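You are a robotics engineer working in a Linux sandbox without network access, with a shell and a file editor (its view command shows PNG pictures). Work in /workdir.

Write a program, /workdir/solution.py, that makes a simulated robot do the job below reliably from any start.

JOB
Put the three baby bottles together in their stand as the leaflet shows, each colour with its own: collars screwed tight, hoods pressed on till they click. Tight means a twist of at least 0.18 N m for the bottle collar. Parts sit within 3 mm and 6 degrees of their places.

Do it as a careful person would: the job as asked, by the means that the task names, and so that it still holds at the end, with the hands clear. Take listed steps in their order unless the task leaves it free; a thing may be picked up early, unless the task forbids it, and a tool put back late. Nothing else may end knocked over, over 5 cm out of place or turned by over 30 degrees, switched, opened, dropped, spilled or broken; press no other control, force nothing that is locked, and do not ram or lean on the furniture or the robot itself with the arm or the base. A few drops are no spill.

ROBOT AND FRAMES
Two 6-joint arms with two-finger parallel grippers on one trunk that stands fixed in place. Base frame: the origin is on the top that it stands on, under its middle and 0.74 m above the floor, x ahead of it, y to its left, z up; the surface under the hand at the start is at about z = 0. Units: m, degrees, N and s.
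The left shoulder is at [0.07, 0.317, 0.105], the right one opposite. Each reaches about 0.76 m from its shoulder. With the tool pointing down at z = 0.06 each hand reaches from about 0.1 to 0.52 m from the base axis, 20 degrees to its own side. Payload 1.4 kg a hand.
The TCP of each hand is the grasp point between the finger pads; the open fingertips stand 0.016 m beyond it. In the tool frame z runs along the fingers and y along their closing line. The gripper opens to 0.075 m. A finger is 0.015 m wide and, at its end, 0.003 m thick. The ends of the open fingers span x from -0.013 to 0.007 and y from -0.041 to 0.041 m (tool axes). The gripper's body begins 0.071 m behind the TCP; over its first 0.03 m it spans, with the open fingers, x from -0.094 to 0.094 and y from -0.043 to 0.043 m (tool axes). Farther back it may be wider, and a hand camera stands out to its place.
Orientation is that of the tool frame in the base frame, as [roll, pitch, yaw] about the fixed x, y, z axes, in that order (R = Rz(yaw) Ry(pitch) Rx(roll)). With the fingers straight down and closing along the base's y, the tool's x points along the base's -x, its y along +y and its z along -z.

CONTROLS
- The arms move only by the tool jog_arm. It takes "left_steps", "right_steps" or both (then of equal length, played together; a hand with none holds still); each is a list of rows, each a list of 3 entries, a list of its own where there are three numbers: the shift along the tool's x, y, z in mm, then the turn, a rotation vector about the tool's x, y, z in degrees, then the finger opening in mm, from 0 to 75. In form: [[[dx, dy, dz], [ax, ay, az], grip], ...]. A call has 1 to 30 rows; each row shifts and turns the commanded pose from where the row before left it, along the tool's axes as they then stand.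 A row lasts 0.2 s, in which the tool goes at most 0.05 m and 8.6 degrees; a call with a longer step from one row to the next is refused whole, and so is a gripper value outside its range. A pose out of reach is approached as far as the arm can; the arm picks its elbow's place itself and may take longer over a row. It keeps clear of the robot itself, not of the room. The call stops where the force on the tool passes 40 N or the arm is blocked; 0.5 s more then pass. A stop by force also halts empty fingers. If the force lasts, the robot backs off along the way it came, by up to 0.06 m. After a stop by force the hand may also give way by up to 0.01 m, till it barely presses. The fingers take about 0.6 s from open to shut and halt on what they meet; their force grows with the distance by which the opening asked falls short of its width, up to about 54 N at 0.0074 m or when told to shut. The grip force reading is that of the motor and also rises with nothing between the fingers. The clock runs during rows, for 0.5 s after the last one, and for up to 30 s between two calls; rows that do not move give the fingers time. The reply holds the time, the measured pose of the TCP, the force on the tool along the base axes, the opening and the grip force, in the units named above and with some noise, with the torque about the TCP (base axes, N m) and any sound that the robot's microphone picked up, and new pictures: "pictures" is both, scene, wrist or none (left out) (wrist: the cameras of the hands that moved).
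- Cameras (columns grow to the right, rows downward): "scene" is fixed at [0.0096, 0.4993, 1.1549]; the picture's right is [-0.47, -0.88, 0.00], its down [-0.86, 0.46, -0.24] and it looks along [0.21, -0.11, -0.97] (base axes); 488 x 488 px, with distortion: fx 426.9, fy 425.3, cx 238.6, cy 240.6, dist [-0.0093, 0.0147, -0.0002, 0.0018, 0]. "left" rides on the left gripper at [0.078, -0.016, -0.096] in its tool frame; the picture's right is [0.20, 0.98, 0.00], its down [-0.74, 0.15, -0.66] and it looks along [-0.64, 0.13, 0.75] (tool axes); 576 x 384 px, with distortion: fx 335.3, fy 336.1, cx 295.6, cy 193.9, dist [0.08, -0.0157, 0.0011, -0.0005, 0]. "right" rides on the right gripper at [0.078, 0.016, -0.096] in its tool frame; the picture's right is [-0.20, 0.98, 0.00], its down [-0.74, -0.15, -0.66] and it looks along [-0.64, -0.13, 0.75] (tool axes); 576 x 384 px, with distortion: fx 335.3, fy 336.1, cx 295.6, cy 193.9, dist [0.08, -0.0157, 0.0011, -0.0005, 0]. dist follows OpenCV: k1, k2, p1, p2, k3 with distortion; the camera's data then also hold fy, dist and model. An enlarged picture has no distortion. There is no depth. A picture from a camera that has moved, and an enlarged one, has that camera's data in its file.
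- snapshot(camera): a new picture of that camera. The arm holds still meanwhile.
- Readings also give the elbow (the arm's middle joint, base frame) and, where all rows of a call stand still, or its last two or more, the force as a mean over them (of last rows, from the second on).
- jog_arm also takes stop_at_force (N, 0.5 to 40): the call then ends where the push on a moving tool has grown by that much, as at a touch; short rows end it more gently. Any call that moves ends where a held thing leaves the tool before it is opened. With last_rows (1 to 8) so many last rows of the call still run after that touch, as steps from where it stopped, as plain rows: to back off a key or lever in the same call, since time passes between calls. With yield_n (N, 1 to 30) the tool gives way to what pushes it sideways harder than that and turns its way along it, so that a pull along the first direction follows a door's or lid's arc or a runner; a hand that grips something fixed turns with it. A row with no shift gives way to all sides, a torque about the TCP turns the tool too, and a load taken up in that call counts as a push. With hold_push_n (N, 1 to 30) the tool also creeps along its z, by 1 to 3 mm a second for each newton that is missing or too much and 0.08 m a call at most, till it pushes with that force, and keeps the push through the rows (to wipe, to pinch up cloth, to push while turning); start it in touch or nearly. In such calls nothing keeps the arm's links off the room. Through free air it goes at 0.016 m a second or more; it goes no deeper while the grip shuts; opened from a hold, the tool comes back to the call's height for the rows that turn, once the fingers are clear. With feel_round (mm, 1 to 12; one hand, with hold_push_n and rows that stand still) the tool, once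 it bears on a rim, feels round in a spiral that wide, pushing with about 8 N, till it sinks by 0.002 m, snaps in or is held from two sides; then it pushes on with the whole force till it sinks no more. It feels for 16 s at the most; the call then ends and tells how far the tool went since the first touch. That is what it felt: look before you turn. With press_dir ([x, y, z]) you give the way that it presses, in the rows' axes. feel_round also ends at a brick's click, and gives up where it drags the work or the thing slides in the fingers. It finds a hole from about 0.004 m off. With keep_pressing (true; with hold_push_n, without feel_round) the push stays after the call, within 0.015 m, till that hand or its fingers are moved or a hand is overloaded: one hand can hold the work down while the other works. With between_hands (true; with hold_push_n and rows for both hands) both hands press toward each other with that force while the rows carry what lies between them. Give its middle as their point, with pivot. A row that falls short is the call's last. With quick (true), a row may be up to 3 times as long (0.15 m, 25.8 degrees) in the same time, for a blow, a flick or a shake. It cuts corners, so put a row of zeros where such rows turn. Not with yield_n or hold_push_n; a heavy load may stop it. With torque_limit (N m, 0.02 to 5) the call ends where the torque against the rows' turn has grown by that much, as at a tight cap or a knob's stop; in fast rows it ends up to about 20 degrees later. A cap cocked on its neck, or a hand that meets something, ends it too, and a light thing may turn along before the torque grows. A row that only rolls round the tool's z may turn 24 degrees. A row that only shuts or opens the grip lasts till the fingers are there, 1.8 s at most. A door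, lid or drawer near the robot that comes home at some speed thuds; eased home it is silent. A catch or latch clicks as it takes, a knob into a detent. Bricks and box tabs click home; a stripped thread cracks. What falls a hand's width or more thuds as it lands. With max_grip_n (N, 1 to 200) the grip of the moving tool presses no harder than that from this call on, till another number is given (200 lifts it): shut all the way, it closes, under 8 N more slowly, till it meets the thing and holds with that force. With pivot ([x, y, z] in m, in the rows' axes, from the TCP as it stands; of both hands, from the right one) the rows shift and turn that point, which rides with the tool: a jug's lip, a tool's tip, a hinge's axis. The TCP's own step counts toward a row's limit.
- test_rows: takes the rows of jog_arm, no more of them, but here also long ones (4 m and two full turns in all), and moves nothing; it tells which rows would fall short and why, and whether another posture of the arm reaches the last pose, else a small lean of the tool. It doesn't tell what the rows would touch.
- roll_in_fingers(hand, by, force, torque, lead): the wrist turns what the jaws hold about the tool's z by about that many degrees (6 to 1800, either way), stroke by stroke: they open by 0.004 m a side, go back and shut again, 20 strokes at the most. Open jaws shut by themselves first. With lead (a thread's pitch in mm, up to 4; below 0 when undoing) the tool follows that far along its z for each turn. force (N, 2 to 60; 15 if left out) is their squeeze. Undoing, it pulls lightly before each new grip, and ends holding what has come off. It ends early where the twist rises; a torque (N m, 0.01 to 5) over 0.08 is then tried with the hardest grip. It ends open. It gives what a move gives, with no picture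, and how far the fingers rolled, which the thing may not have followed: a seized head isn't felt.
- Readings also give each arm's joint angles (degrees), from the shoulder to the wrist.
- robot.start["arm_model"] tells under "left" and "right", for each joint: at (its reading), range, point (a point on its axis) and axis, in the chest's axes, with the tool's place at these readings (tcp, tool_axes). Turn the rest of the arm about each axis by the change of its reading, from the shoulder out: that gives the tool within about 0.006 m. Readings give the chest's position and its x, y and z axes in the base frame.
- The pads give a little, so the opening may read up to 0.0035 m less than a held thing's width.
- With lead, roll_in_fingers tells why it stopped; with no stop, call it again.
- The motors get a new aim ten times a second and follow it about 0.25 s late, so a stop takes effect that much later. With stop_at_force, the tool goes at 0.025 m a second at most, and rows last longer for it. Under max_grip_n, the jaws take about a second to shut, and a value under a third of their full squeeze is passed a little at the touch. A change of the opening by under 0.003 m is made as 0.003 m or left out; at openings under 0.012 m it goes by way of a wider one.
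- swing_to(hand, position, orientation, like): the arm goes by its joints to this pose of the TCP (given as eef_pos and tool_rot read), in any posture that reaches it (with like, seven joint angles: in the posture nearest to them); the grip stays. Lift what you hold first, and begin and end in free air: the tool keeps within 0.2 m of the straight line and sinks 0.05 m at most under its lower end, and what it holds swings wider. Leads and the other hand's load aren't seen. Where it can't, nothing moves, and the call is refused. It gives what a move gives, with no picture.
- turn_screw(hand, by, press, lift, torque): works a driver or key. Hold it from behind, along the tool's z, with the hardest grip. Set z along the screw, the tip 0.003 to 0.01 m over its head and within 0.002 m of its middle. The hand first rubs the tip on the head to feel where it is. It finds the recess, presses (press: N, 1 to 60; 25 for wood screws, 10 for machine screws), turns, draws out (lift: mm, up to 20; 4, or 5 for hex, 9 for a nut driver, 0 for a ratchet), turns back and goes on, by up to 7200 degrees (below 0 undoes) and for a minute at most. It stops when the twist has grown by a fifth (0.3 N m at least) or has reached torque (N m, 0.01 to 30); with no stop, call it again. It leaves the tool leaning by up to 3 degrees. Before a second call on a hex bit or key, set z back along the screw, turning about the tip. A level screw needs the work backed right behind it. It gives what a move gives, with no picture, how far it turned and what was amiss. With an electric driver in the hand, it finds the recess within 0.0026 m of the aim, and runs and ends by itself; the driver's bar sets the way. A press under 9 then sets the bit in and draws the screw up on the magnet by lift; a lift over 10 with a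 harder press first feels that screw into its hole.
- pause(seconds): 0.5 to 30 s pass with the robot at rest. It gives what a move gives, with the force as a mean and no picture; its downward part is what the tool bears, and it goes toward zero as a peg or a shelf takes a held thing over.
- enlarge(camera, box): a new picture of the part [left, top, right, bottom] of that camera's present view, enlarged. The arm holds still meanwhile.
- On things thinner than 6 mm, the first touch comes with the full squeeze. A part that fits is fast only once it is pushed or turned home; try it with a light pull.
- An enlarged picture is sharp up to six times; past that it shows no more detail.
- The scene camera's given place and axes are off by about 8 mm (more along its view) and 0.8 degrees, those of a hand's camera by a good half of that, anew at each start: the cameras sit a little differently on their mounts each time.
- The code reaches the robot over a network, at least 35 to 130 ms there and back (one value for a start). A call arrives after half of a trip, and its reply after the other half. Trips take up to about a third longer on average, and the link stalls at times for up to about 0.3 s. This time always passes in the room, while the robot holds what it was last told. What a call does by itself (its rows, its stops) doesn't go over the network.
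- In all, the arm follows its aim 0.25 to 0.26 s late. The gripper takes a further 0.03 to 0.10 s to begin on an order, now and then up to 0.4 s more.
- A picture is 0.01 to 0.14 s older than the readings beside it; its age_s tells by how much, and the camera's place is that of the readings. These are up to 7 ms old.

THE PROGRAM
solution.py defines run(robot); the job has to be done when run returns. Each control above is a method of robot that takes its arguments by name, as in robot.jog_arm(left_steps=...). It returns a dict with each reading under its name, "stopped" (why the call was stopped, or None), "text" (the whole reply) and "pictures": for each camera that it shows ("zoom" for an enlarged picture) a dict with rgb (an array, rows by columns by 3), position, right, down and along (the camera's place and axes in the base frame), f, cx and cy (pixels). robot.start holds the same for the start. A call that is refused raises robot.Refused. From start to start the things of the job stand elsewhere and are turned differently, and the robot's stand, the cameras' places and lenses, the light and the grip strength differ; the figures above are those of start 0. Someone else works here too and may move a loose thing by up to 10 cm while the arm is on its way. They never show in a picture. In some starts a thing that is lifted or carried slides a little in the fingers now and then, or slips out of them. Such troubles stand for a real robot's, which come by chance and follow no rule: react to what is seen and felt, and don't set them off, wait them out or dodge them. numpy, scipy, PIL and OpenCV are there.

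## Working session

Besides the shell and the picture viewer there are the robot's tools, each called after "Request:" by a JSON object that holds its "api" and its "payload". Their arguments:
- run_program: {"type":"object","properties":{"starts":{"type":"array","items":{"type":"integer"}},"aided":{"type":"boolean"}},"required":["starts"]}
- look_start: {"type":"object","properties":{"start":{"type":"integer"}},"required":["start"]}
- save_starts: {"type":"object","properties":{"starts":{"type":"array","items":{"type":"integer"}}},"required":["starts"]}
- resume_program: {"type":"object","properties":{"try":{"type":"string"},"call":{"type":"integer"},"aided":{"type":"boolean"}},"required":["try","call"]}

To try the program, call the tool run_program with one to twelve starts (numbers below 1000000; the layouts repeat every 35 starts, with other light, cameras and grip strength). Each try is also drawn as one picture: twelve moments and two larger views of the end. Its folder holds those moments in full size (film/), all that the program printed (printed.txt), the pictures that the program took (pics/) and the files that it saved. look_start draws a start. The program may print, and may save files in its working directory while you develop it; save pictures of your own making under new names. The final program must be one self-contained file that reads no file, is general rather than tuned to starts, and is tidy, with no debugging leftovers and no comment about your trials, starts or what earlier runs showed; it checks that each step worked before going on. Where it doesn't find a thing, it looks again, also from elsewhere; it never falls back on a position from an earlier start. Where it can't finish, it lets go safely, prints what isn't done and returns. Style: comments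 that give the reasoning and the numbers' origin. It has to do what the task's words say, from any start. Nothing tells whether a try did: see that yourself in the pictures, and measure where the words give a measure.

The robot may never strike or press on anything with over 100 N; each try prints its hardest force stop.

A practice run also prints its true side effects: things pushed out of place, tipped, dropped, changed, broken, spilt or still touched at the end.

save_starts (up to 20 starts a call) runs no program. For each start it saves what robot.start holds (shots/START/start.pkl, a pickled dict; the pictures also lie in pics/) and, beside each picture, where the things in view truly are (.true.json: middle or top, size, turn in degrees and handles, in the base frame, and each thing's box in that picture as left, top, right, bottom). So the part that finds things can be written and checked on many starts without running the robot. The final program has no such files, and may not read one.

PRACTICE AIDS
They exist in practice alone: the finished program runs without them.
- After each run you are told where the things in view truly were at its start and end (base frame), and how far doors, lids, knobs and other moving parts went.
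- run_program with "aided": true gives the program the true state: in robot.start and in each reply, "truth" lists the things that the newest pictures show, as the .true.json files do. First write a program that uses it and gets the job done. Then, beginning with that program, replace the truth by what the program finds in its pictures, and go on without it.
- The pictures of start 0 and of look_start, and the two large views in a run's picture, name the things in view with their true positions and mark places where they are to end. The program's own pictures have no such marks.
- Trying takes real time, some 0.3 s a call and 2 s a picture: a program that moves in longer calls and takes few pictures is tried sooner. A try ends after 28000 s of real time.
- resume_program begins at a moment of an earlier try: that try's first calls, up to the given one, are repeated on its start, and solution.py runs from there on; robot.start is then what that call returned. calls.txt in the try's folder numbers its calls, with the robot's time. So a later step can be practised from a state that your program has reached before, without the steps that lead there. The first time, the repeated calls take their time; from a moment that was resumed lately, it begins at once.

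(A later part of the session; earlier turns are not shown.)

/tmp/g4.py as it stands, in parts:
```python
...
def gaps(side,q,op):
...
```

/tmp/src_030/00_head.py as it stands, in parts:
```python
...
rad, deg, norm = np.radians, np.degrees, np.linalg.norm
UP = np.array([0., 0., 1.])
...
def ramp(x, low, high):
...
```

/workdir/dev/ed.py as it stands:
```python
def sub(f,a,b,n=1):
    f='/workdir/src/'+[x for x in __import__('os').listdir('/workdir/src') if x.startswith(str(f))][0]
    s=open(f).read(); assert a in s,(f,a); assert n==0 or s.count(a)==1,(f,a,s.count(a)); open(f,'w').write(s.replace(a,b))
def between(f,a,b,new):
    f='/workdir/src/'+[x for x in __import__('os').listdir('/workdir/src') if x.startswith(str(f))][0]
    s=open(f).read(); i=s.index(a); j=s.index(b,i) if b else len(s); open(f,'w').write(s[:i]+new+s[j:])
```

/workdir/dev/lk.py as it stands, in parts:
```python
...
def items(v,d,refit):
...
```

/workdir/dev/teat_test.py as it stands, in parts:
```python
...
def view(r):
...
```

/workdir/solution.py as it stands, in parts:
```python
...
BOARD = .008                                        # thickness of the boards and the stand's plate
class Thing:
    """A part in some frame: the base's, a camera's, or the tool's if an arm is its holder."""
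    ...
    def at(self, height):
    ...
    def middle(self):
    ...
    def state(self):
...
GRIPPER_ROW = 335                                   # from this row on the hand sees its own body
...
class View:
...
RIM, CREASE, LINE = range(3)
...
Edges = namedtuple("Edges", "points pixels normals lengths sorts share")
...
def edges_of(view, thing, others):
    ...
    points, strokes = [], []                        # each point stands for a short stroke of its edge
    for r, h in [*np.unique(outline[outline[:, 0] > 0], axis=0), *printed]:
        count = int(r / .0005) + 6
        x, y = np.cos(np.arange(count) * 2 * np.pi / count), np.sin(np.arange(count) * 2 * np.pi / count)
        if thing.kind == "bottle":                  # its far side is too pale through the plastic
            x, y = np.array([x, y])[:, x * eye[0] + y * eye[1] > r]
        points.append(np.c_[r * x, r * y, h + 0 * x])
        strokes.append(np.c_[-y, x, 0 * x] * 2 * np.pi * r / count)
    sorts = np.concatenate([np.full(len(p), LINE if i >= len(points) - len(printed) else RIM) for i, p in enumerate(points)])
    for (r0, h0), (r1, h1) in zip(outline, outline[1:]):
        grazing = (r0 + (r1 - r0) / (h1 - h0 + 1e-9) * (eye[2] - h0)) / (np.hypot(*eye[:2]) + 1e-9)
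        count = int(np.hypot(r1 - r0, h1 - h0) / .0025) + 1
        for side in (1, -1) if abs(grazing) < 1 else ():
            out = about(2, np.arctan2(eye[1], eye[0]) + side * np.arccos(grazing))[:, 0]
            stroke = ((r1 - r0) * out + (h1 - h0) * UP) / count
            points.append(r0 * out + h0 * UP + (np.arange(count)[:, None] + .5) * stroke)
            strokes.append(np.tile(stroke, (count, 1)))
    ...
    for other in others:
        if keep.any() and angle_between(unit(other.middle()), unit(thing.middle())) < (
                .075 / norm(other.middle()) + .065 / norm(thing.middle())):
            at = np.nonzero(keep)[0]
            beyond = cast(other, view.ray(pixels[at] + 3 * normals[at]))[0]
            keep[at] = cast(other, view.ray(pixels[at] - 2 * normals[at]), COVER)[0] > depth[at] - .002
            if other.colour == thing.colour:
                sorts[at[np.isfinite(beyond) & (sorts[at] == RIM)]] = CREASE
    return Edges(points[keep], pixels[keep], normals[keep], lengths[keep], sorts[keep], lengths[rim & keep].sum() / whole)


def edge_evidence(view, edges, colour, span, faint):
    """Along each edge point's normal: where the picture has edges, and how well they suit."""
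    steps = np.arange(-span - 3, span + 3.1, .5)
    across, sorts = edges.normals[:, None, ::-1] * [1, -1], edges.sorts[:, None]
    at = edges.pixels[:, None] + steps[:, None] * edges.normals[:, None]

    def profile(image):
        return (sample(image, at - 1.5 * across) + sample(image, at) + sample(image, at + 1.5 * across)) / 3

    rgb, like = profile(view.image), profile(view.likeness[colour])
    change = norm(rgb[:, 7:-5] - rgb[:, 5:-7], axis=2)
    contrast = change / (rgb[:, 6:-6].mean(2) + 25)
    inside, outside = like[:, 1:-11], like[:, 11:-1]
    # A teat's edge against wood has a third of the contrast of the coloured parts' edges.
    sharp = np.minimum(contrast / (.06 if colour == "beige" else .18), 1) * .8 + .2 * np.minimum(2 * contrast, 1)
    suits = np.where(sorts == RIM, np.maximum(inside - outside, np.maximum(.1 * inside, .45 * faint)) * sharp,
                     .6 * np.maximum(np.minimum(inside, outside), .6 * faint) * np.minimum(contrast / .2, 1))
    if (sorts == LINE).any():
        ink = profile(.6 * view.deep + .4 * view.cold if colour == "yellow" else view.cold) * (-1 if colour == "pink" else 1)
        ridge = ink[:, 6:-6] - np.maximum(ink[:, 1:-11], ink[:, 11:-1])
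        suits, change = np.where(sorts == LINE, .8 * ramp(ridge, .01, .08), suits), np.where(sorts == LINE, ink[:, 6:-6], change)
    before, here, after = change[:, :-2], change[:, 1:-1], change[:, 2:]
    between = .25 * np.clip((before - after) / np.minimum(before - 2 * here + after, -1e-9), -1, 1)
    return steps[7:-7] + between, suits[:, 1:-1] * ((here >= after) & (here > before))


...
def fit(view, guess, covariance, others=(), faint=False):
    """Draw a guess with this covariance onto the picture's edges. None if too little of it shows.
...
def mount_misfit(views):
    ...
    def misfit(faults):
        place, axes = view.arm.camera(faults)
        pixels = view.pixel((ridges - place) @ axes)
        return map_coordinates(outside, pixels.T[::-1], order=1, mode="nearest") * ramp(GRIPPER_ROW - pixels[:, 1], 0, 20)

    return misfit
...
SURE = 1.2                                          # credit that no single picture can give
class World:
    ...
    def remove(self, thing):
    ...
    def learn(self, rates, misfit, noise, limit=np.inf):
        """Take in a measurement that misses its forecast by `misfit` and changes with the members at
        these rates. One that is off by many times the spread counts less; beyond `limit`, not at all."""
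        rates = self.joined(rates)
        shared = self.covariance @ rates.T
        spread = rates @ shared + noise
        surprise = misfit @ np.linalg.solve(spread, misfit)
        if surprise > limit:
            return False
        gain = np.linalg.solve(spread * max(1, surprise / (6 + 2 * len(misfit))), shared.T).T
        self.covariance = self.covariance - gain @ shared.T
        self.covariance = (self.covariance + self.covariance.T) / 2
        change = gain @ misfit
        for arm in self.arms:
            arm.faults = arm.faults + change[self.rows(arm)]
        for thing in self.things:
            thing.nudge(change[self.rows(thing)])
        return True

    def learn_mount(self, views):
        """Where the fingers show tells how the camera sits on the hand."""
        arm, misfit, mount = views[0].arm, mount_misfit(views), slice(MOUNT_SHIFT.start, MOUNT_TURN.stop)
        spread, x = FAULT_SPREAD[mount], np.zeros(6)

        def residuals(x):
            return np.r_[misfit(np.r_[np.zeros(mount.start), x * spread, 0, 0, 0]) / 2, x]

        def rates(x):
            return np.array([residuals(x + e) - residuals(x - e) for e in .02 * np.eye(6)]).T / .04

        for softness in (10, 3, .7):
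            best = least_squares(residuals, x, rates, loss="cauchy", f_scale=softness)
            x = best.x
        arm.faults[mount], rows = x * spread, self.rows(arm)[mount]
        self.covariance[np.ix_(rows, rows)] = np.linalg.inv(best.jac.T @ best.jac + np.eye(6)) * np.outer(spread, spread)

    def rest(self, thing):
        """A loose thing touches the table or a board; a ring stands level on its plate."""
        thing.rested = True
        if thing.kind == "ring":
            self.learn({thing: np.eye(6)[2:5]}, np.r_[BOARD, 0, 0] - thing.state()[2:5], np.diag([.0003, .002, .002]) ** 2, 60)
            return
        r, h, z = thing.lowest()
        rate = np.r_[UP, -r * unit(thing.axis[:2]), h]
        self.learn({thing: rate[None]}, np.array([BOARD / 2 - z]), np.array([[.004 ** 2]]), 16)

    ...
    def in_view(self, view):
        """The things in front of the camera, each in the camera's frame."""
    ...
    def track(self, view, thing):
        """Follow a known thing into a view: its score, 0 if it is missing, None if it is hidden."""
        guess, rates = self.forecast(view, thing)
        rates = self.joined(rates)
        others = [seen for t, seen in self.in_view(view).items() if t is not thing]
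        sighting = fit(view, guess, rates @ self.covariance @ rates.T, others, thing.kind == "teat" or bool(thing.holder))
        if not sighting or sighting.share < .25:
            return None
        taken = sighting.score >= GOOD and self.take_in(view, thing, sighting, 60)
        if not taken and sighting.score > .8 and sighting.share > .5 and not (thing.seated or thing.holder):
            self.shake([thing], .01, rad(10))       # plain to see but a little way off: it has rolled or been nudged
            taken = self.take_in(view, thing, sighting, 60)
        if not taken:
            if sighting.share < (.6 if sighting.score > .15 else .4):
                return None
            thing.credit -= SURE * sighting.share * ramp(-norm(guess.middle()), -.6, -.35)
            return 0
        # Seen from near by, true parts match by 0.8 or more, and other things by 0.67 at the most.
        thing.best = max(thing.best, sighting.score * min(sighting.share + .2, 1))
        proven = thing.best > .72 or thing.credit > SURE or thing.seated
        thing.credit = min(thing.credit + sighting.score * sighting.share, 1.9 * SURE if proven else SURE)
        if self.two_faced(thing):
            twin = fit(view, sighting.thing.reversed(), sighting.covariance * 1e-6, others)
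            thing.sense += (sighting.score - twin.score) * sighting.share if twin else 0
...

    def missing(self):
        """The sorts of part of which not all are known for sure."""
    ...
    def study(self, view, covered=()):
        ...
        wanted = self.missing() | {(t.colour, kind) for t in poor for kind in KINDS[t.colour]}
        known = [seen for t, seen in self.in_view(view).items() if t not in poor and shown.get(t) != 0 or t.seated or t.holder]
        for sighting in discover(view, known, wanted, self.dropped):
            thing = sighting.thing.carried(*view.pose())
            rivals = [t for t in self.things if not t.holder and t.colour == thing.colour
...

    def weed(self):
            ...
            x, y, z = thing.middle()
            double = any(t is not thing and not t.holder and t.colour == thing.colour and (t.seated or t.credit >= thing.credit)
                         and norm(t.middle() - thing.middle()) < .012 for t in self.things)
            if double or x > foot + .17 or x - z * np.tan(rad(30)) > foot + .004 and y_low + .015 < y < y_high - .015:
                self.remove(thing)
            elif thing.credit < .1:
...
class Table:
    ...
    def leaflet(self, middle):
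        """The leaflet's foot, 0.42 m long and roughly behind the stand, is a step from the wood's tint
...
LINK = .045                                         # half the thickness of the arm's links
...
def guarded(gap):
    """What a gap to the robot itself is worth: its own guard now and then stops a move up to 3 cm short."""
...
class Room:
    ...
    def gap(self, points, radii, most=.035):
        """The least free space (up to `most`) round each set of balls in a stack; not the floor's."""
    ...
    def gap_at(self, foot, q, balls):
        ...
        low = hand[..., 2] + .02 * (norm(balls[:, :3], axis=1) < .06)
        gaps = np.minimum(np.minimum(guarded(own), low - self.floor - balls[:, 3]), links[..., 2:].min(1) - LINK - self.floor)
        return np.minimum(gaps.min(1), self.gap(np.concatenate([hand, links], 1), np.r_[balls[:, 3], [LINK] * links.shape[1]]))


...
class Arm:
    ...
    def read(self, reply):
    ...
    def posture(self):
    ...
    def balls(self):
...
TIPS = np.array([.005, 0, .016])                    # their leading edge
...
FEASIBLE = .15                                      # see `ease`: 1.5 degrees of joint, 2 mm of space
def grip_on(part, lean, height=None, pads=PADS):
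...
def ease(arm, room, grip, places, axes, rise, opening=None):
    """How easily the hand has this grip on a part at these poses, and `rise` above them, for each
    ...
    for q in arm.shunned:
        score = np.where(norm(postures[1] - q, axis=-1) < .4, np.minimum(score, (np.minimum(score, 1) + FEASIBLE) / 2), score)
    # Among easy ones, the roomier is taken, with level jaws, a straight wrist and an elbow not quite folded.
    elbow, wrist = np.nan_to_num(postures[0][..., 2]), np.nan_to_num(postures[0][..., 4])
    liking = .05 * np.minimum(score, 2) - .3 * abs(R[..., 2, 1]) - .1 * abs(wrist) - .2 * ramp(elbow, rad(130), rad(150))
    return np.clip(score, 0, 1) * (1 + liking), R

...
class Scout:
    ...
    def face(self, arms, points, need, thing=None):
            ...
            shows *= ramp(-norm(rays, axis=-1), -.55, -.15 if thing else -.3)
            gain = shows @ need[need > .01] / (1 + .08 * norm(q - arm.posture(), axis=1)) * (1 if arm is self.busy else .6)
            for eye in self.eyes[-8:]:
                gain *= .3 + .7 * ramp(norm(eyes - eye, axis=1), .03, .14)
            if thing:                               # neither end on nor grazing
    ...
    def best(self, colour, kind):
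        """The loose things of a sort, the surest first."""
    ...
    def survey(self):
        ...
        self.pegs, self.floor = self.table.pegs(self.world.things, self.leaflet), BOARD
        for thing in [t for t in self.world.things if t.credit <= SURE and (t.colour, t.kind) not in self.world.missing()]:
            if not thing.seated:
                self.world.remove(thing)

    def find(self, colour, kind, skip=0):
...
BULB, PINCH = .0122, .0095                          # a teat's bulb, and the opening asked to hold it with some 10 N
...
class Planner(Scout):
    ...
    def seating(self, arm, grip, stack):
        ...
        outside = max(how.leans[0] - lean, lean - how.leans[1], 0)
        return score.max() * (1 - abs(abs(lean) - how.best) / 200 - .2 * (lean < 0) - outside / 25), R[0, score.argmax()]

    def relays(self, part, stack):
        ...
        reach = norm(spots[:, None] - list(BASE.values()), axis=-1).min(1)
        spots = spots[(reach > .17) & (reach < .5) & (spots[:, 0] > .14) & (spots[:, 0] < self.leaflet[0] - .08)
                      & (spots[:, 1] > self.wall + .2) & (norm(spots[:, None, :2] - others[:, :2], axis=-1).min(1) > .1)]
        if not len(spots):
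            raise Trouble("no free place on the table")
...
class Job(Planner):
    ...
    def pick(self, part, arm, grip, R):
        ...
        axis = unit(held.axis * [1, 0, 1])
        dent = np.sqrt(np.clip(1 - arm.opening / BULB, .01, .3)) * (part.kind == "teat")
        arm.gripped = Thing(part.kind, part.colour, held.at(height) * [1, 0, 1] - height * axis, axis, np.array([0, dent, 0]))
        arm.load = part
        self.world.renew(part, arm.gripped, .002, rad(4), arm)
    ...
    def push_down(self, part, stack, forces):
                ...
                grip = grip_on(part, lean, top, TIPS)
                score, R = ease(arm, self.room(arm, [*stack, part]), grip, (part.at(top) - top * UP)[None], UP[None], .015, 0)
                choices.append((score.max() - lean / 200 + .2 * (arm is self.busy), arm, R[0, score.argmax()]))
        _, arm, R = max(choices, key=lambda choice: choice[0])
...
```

```bash
cd /workdir; cp -r src old/src_ctx11_start 2>/dev/null; cat > /tmp/e1.py <<'EOF'
import sys; sys.path.insert(0,'dev')
from ed import *
s=open('src/00_head.py').read()
doc='''"""Assembles three baby bottles in their stand: bottle, vent, teat, collar (screwed tight), hood (clicked).

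The arms' readings are degrees off and their joints are soft, while the fits leave 1 to 2 mm. So
everything is steered by the hand cameras: the parts' known outlines are fitted to the pictures'
edges, and one Kalman filter learns from each fit both where the part is and how the arm is off.
One arm works at a time, the other is folded away. Each step is checked by sight, by the grip's
width, by torque or by sound; after trouble the program looks again and takes the step anew.

Lengths are in m and angles in rad unless a comment or `rad(...)` says otherwise.
"""

'''
if not s.startswith('"""'): open('src/00_head.py','w').write(doc+s)
sub('20','''    sorts = np.concatenate([np.full(len(p), LINE if i >= len(points) - len(printed) else RIM) for i, p in enumerate(points)])''',
'''    sorts = np.repeat([RIM] * (len(points) - len(printed)) + [LINE] * len(printed), [len(p) for p in points])''')
sub('20','''    return Edges(points[keep], pixels[keep], normals[keep], lengths[keep], sorts[keep], lengths[rim & keep].sum() / whole)''',
'''    share = lengths[rim & keep].sum() / whole
    return Edges(points[keep], pixels[keep], normals[keep], lengths[keep], sorts[keep], share)''')
sub('20','''        ink = profile(.6 * view.deep + .4 * view.cold if colour == "yellow" else view.cold) * (-1 if colour == "pink" else 1)
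''','''        ink = profile({"yellow": .6 * view.deep + .4 * view.cold, "green": view.cold, "pink": -view.cold}[colour])
''')
sub('20','''        suits, change = np.where(sorts == LINE, .8 * ramp(ridge, .01, .08), suits), np.where(sorts == LINE, ink[:, 6:-6], change)
''','''        suits = np.where(sorts == LINE, .8 * ramp(ridge, .01, .08), suits)
        change = np.where(sorts == LINE, ink[:, 6:-6], change)
''')
sub('20','''        return map_coordinates(outside, pixels.T[::-1], order=1, mode="nearest") * ramp(GRIPPER_ROW - pixels[:, 1], 0, 20)
''','''        distances = map_coordinates(outside, pixels.T[::-1], order=1, mode="nearest")
        return distances * ramp(GRIPPER_ROW - pixels[:, 1], 0, 20)
''')
sub('30','''        self.covariance[np.ix_(rows, rows)] = np.linalg.inv(best.jac.T @ best.jac + np.eye(6)) * np.outer(spread, spread)
''','''        information = best.jac.T @ best.jac + np.eye(6)
        self.covariance[np.ix_(rows, rows)] = np.linalg.inv(information) * np.outer(spread, spread)
''')
sub('30','''            self.learn({thing: np.eye(6)[2:5]}, np.r_[BOARD, 0, 0] - thing.state()[2:5], np.diag([.0003, .002, .002]) ** 2, 60)
''','''            misfit = np.r_[BOARD, 0, 0] - thing.state()[2:5]
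            self.learn({thing: np.eye(6)[2:5]}, misfit, np.diag([.0003, .002, .002]) ** 2, 60)
''')
sub('30','''        sighting = fit(view, guess, rates @ self.covariance @ rates.T, others, thing.kind == "teat" or bool(thing.holder))
''','''        faint = thing.kind == "teat" or bool(thing.holder)          # a held part lies in the hand's shadow
        sighting = fit(view, guess, rates @ self.covariance @ rates.T, others, faint)
''')
sub('30','''        known = [seen for t, seen in self.in_view(view).items() if t not in poor and shown.get(t) != 0 or t.seated or t.holder]
''','''        known = [seen for t, seen in self.in_view(view).items()
                 if t not in poor and shown.get(t) != 0 or t.seated or t.holder]
''')
sub('30','''            double = any(t is not thing and not t.holder and t.colour == thing.colour and (t.seated or t.credit >= thing.credit)
                         and norm(t.middle() - thing.middle()) < .012 for t in self.things)
''','''            double = any(t is not thing and not t.holder and t.colour == thing.colour
                         and (t.seated or t.credit >= thing.credit) and norm(t.middle() - thing.middle()) < .012
                         for t in self.things)
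''')
sub('40','''        gaps = np.minimum(np.minimum(guarded(own), low - self.floor - balls[:, 3]), links[..., 2:].min(1) - LINK - self.floor)
        return np.minimum(gaps.min(1), self.gap(np.concatenate([hand, links], 1), np.r_[balls[:, 3], [LINK] * links.shape[1]]))
''','''        height = np.minimum((low - balls[:, 3]).min(1), links[..., 2].min(1) - LINK) - self.floor
        around = self.gap(np.concatenate([hand, links], 1), np.r_[balls[:, 3], [LINK] * links.shape[1]])
        return np.min([guarded(own).min(1), height, around], 0)
''')
sub('47','''        score = np.where(norm(postures[1] - q, axis=-1) < .4, np.minimum(score, (np.minimum(score, 1) + FEASIBLE) / 2), score)
''','''        halved = np.minimum(score, (np.minimum(score, 1) + FEASIBLE) / 2)
        score = np.where(norm(postures[1] - q, axis=-1) < .4, halved, score)
''')
sub('47','''    liking = .05 * np.minimum(score, 2) - .3 * abs(R[..., 2, 1]) - .1 * abs(wrist) - .2 * ramp(elbow, rad(130), rad(150))
''','''    folded = ramp(elbow, rad(130), rad(150))
    liking = .05 * np.minimum(score, 2) - .3 * abs(R[..., 2, 1]) - .1 * abs(wrist) - .2 * folded
''')
sub('50','''            gain = shows @ need[need > .01] / (1 + .08 * norm(q - arm.posture(), axis=1)) * (1 if arm is self.busy else .6)
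''','''            gain = shows @ need[need > .01] / (1 + .08 * norm(q - arm.posture(), axis=1))
            gain *= 1 if arm is self.busy else .6   # changing arms takes a while
''')
sub('50','''        for thing in [t for t in self.world.things if t.credit <= SURE and (t.colour, t.kind) not in self.world.missing()]:
            if not thing.seated:
                self.world.remove(thing)
''','''        for thing in [t for t in self.world.things if t.credit <= SURE and not t.seated]:
            if (thing.colour, thing.kind) not in self.world.missing():
                self.world.remove(thing)
''')
sub('60','''        return score.max() * (1 - abs(abs(lean) - how.best) / 200 - .2 * (lean < 0) - outside / 25), R[0, score.argmax()]
''','''        liking = 1 - abs(abs(lean) - how.best) / 200 - .2 * (lean < 0) - outside / 25
        return score.max() * liking, R[0, score.argmax()]
''')
sub('60','''        spots = spots[(reach > .17) & (reach < .5) & (spots[:, 0] > .14) & (spots[:, 0] < self.leaflet[0] - .08)
                      & (spots[:, 1] > self.wall + .2) & (norm(spots[:, None, :2] - others[:, :2], axis=-1).min(1) > .1)]
''','''        alone = norm(spots[:, None, :2] - others[:, :2], axis=-1).min(1) > .1
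        spots = spots[(reach > .17) & (reach < .5) & (spots[:, 0] > .14) & (spots[:, 0] < self.leaflet[0] - .08)
                      & (spots[:, 1] > self.wall + .2) & alone]
''')
sub('60','''        dent = np.sqrt(np.clip(1 - arm.opening / BULB, .01, .3)) * (part.kind == "teat")
        arm.gripped = Thing(part.kind, part.colour, held.at(height) * [1, 0, 1] - height * axis, axis, np.array([0, dent, 0]))
''','''        dent = np.array([0, np.sqrt(np.clip(1 - arm.opening / BULB, .01, .3)), 0]) * (part.kind == "teat")
        arm.gripped = Thing(part.kind, part.colour, held.at(height) * [1, 0, 1] - height * axis, axis, dent)
''')
sub('60','''                score, R = ease(arm, self.room(arm, [*stack, part]), grip, (part.at(top) - top * UP)[None], UP[None], .015, 0)
''','''                score, R = ease(arm, room, grip, (part.at(top) - top * UP)[None], UP[None], .015, 0)
''')
sub('60','''        for arm in self.arms:
            for lean in range(15, 50, 5):
                grip = grip_on(part, lean, top, TIPS)
''','''        for arm in self.arms:
            room = self.room(arm, [*stack, part])
            for lean in range(15, 50, 5):
                grip = grip_on(part, lean, top, TIPS)
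''')
EOF
python3 /tmp/e1.py; awk 'length>120 {print FILENAME": "FNR": "length}' src/*.py; python3 dev/mk.py final; python3 -c "import ast;ast.parse(open('/workdir/solution.py').read())"; diff -r old/src_ctx11_start src | head -150; ls dev
```

```text
diff -r old/src_ctx11_start/00_head.py src/00_head.py
0a1,11
> """Assembles three baby bottles in their stand: bottle, vent, teat, collar (screwed tight), hood (clicked).
> 
> The arms' readings are degrees off and their joints are soft, while the fits leave 1 to 2 mm. So
> everything is steered by the hand cameras: the parts' known outlines are fitted to the pictures'
> edges, and one Kalman filter learns from each fit both where the part is and how the arm is off.
> One arm works at a time, the other is folded away. Each step is checked by sight, by the grip's
> width, by torque or by sound; after trouble the program looks again and takes the step anew.
> 
> Lengths are in m and angles in rad unless a comment or `rad(...)` says otherwise.
> """
> 
diff -r old/src_ctx11_start/20_sight.py src/20_sight.py
152c152
<     sorts = np.concatenate([np.full(len(p), LINE if i >= len(points) - len(printed) else RIM) for i, p in enumerate(points)])
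---
>     sorts = np.repeat([RIM] * (len(points) - len(printed)) + [LINE] * len(printed), [len(p) for p in points])
192c192,193
<     return Edges(points[keep], pixels[keep], normals[keep], lengths[keep], sorts[keep], lengths[rim & keep].sum() / whole)
---
>     share = lengths[rim & keep].sum() / whole
>     return Edges(points[keep], pixels[keep], normals[keep], lengths[keep], sorts[keep], share)
213c214
<         ink = profile(.6 * view.deep + .4 * view.cold if colour == "yellow" else view.cold) * (-1 if colour == "pink" else 1)
---
>         ink = profile({"yellow": .6 * view.deep + .4 * view.cold, "green": view.cold, "pink": -view.cold}[colour])
215c216,217
<         suits, change = np.where(sorts == LINE, .8 * ramp(ridge, .01, .08), suits), np.where(sorts == LINE, ink[:, 6:-6], change)
---
>         suits = np.where(sorts == LINE, .8 * ramp(ridge, .01, .08), suits)
>         change = np.where(sorts == LINE, ink[:, 6:-6], change)
390c392,393
<         return map_coordinates(outside, pixels.T[::-1], order=1, mode="nearest") * ramp(GRIPPER_ROW - pixels[:, 1], 0, 20)
---
>         distances = map_coordinates(outside, pixels.T[::-1], order=1, mode="nearest")
>         return distances * ramp(GRIPPER_ROW - pixels[:, 1], 0, 20)
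diff -r old/src_ctx11_start/30_world.py src/30_world.py
93c93,94
<         self.covariance[np.ix_(rows, rows)] = np.linalg.inv(best.jac.T @ best.jac + np.eye(6)) * np.outer(spread, spread)
---
>         information = best.jac.T @ best.jac + np.eye(6)
>         self.covariance[np.ix_(rows, rows)] = np.linalg.inv(information) * np.outer(spread, spread)
99c100,101
<             self.learn({thing: np.eye(6)[2:5]}, np.r_[BOARD, 0, 0] - thing.state()[2:5], np.diag([.0003, .002, .002]) ** 2, 60)
---
>             misfit = np.r_[BOARD, 0, 0] - thing.state()[2:5]
>             self.learn({thing: np.eye(6)[2:5]}, misfit, np.diag([.0003, .002, .002]) ** 2, 60)
150c152,153
<         sighting = fit(view, guess, rates @ self.covariance @ rates.T, others, thing.kind == "teat" or bool(thing.holder))
---
>         faint = thing.kind == "teat" or bool(thing.holder)          # a held part lies in the hand's shadow
>         sighting = fit(view, guess, rates @ self.covariance @ rates.T, others, faint)
190c193,194
<         known = [seen for t, seen in self.in_view(view).items() if t not in poor and shown.get(t) != 0 or t.seated or t.holder]
---
>         known = [seen for t, seen in self.in_view(view).items()
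>                  if t not in poor and shown.get(t) != 0 or t.seated or t.holder]
211,212c215,217
<             double = any(t is not thing and not t.holder and t.colour == thing.colour and (t.seated or t.credit >= thing.credit)
<                          and norm(t.middle() - thing.middle()) < .012 for t in self.things)
---
>             double = any(t is not thing and not t.holder and t.colour == thing.colour
>                          and (t.seated or t.credit >= thing.credit) and norm(t.middle() - thing.middle()) < .012
>                          for t in self.things)
diff -r old/src_ctx11_start/40_plan.py src/40_plan.py
69,70c69,71
<         gaps = np.minimum(np.minimum(guarded(own), low - self.floor - balls[:, 3]), links[..., 2:].min(1) - LINK - self.floor)
<         return np.minimum(gaps.min(1), self.gap(np.concatenate([hand, links], 1), np.r_[balls[:, 3], [LINK] * links.shape[1]]))
---
>         height = np.minimum((low - balls[:, 3]).min(1), links[..., 2].min(1) - LINK) - self.floor
>         around = self.gap(np.concatenate([hand, links], 1), np.r_[balls[:, 3], [LINK] * links.shape[1]])
>         return np.min([guarded(own).min(1), height, around], 0)
diff -r old/src_ctx11_start/47_hold.py src/47_hold.py
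83c83,84
<         score = np.where(norm(postures[1] - q, axis=-1) < .4, np.minimum(score, (np.minimum(score, 1) + FEASIBLE) / 2), score)
---
>         halved = np.minimum(score, (np.minimum(score, 1) + FEASIBLE) / 2)
>         score = np.where(norm(postures[1] - q, axis=-1) < .4, halved, score)
86c87,88
<     liking = .05 * np.minimum(score, 2) - .3 * abs(R[..., 2, 1]) - .1 * abs(wrist) - .2 * ramp(elbow, rad(130), rad(150))
---
>     folded = ramp(elbow, rad(130), rad(150))
>     liking = .05 * np.minimum(score, 2) - .3 * abs(R[..., 2, 1]) - .1 * abs(wrist) - .2 * folded
diff -r old/src_ctx11_start/50_job.py src/50_job.py
57c57,58
<             gain = shows @ need[need > .01] / (1 + .08 * norm(q - arm.posture(), axis=1)) * (1 if arm is self.busy else .6)
---
>             gain = shows @ need[need > .01] / (1 + .08 * norm(q - arm.posture(), axis=1))
>             gain *= 1 if arm is self.busy else .6   # changing arms takes a while
134,135c135,136
<         for thing in [t for t in self.world.things if t.credit <= SURE and (t.colour, t.kind) not in self.world.missing()]:
<             if not thing.seated:
---
>         for thing in [t for t in self.world.things if t.credit <= SURE and not t.seated]:
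>             if (thing.colour, thing.kind) not in self.world.missing():
diff -r old/src_ctx11_start/60_job.py src/60_job.py
33c33,34
<         return score.max() * (1 - abs(abs(lean) - how.best) / 200 - .2 * (lean < 0) - outside / 25), R[0, score.argmax()]
---
>         liking = 1 - abs(abs(lean) - how.best) / 200 - .2 * (lean < 0) - outside / 25
>         return score.max() * liking, R[0, score.argmax()]
41a43
>         alone = norm(spots[:, None, :2] - others[:, :2], axis=-1).min(1) > .1
43c45
<                       & (spots[:, 1] > self.wall + .2) & (norm(spots[:, None, :2] - others[:, :2], axis=-1).min(1) > .1)]
---
>                       & (spots[:, 1] > self.wall + .2) & alone]
236,237c238,239
<         dent = np.sqrt(np.clip(1 - arm.opening / BULB, .01, .3)) * (part.kind == "teat")
<         arm.gripped = Thing(part.kind, part.colour, held.at(height) * [1, 0, 1] - height * axis, axis, np.array([0, dent, 0]))
---
>         dent = np.array([0, np.sqrt(np.clip(1 - arm.opening / BULB, .01, .3)), 0]) * (part.kind == "teat")
>         arm.gripped = Thing(part.kind, part.colour, held.at(height) * [1, 0, 1] - height * axis, axis, dent)
457a460
>             room = self.room(arm, [*stack, part])
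460c463
<                 score, R = ease(arm, self.room(arm, [*stack, part]), grip, (part.at(top) - top * UP)[None], UP[None], .015, 0)
---
>                 score, R = ease(arm, room, grip, (part.at(top) - top * UP)[None], UP[None], .015, 0)
S.py
__pycache__
aims.py
base.py
cache.py
cl.py
ed.py
err.py
exp
fing.py
hello.py
kin0.py
lk.py
mk.py
mont.py
moved.py
msgs.py
ov.py
plan.py
plan2.py
plan3.py
pp.sh
prof.py
reach.py
replay.py
sees.py
stiff.py
stops.py
sv.py
t.py
t2.py
tb.py
tb.sh
tb_make.py
tb_show.py
teat_make.py
teat_show.py
teat_test.py
tr.sh
truths.py
tx.py
vis0.py
wrap.py
xp.py
```

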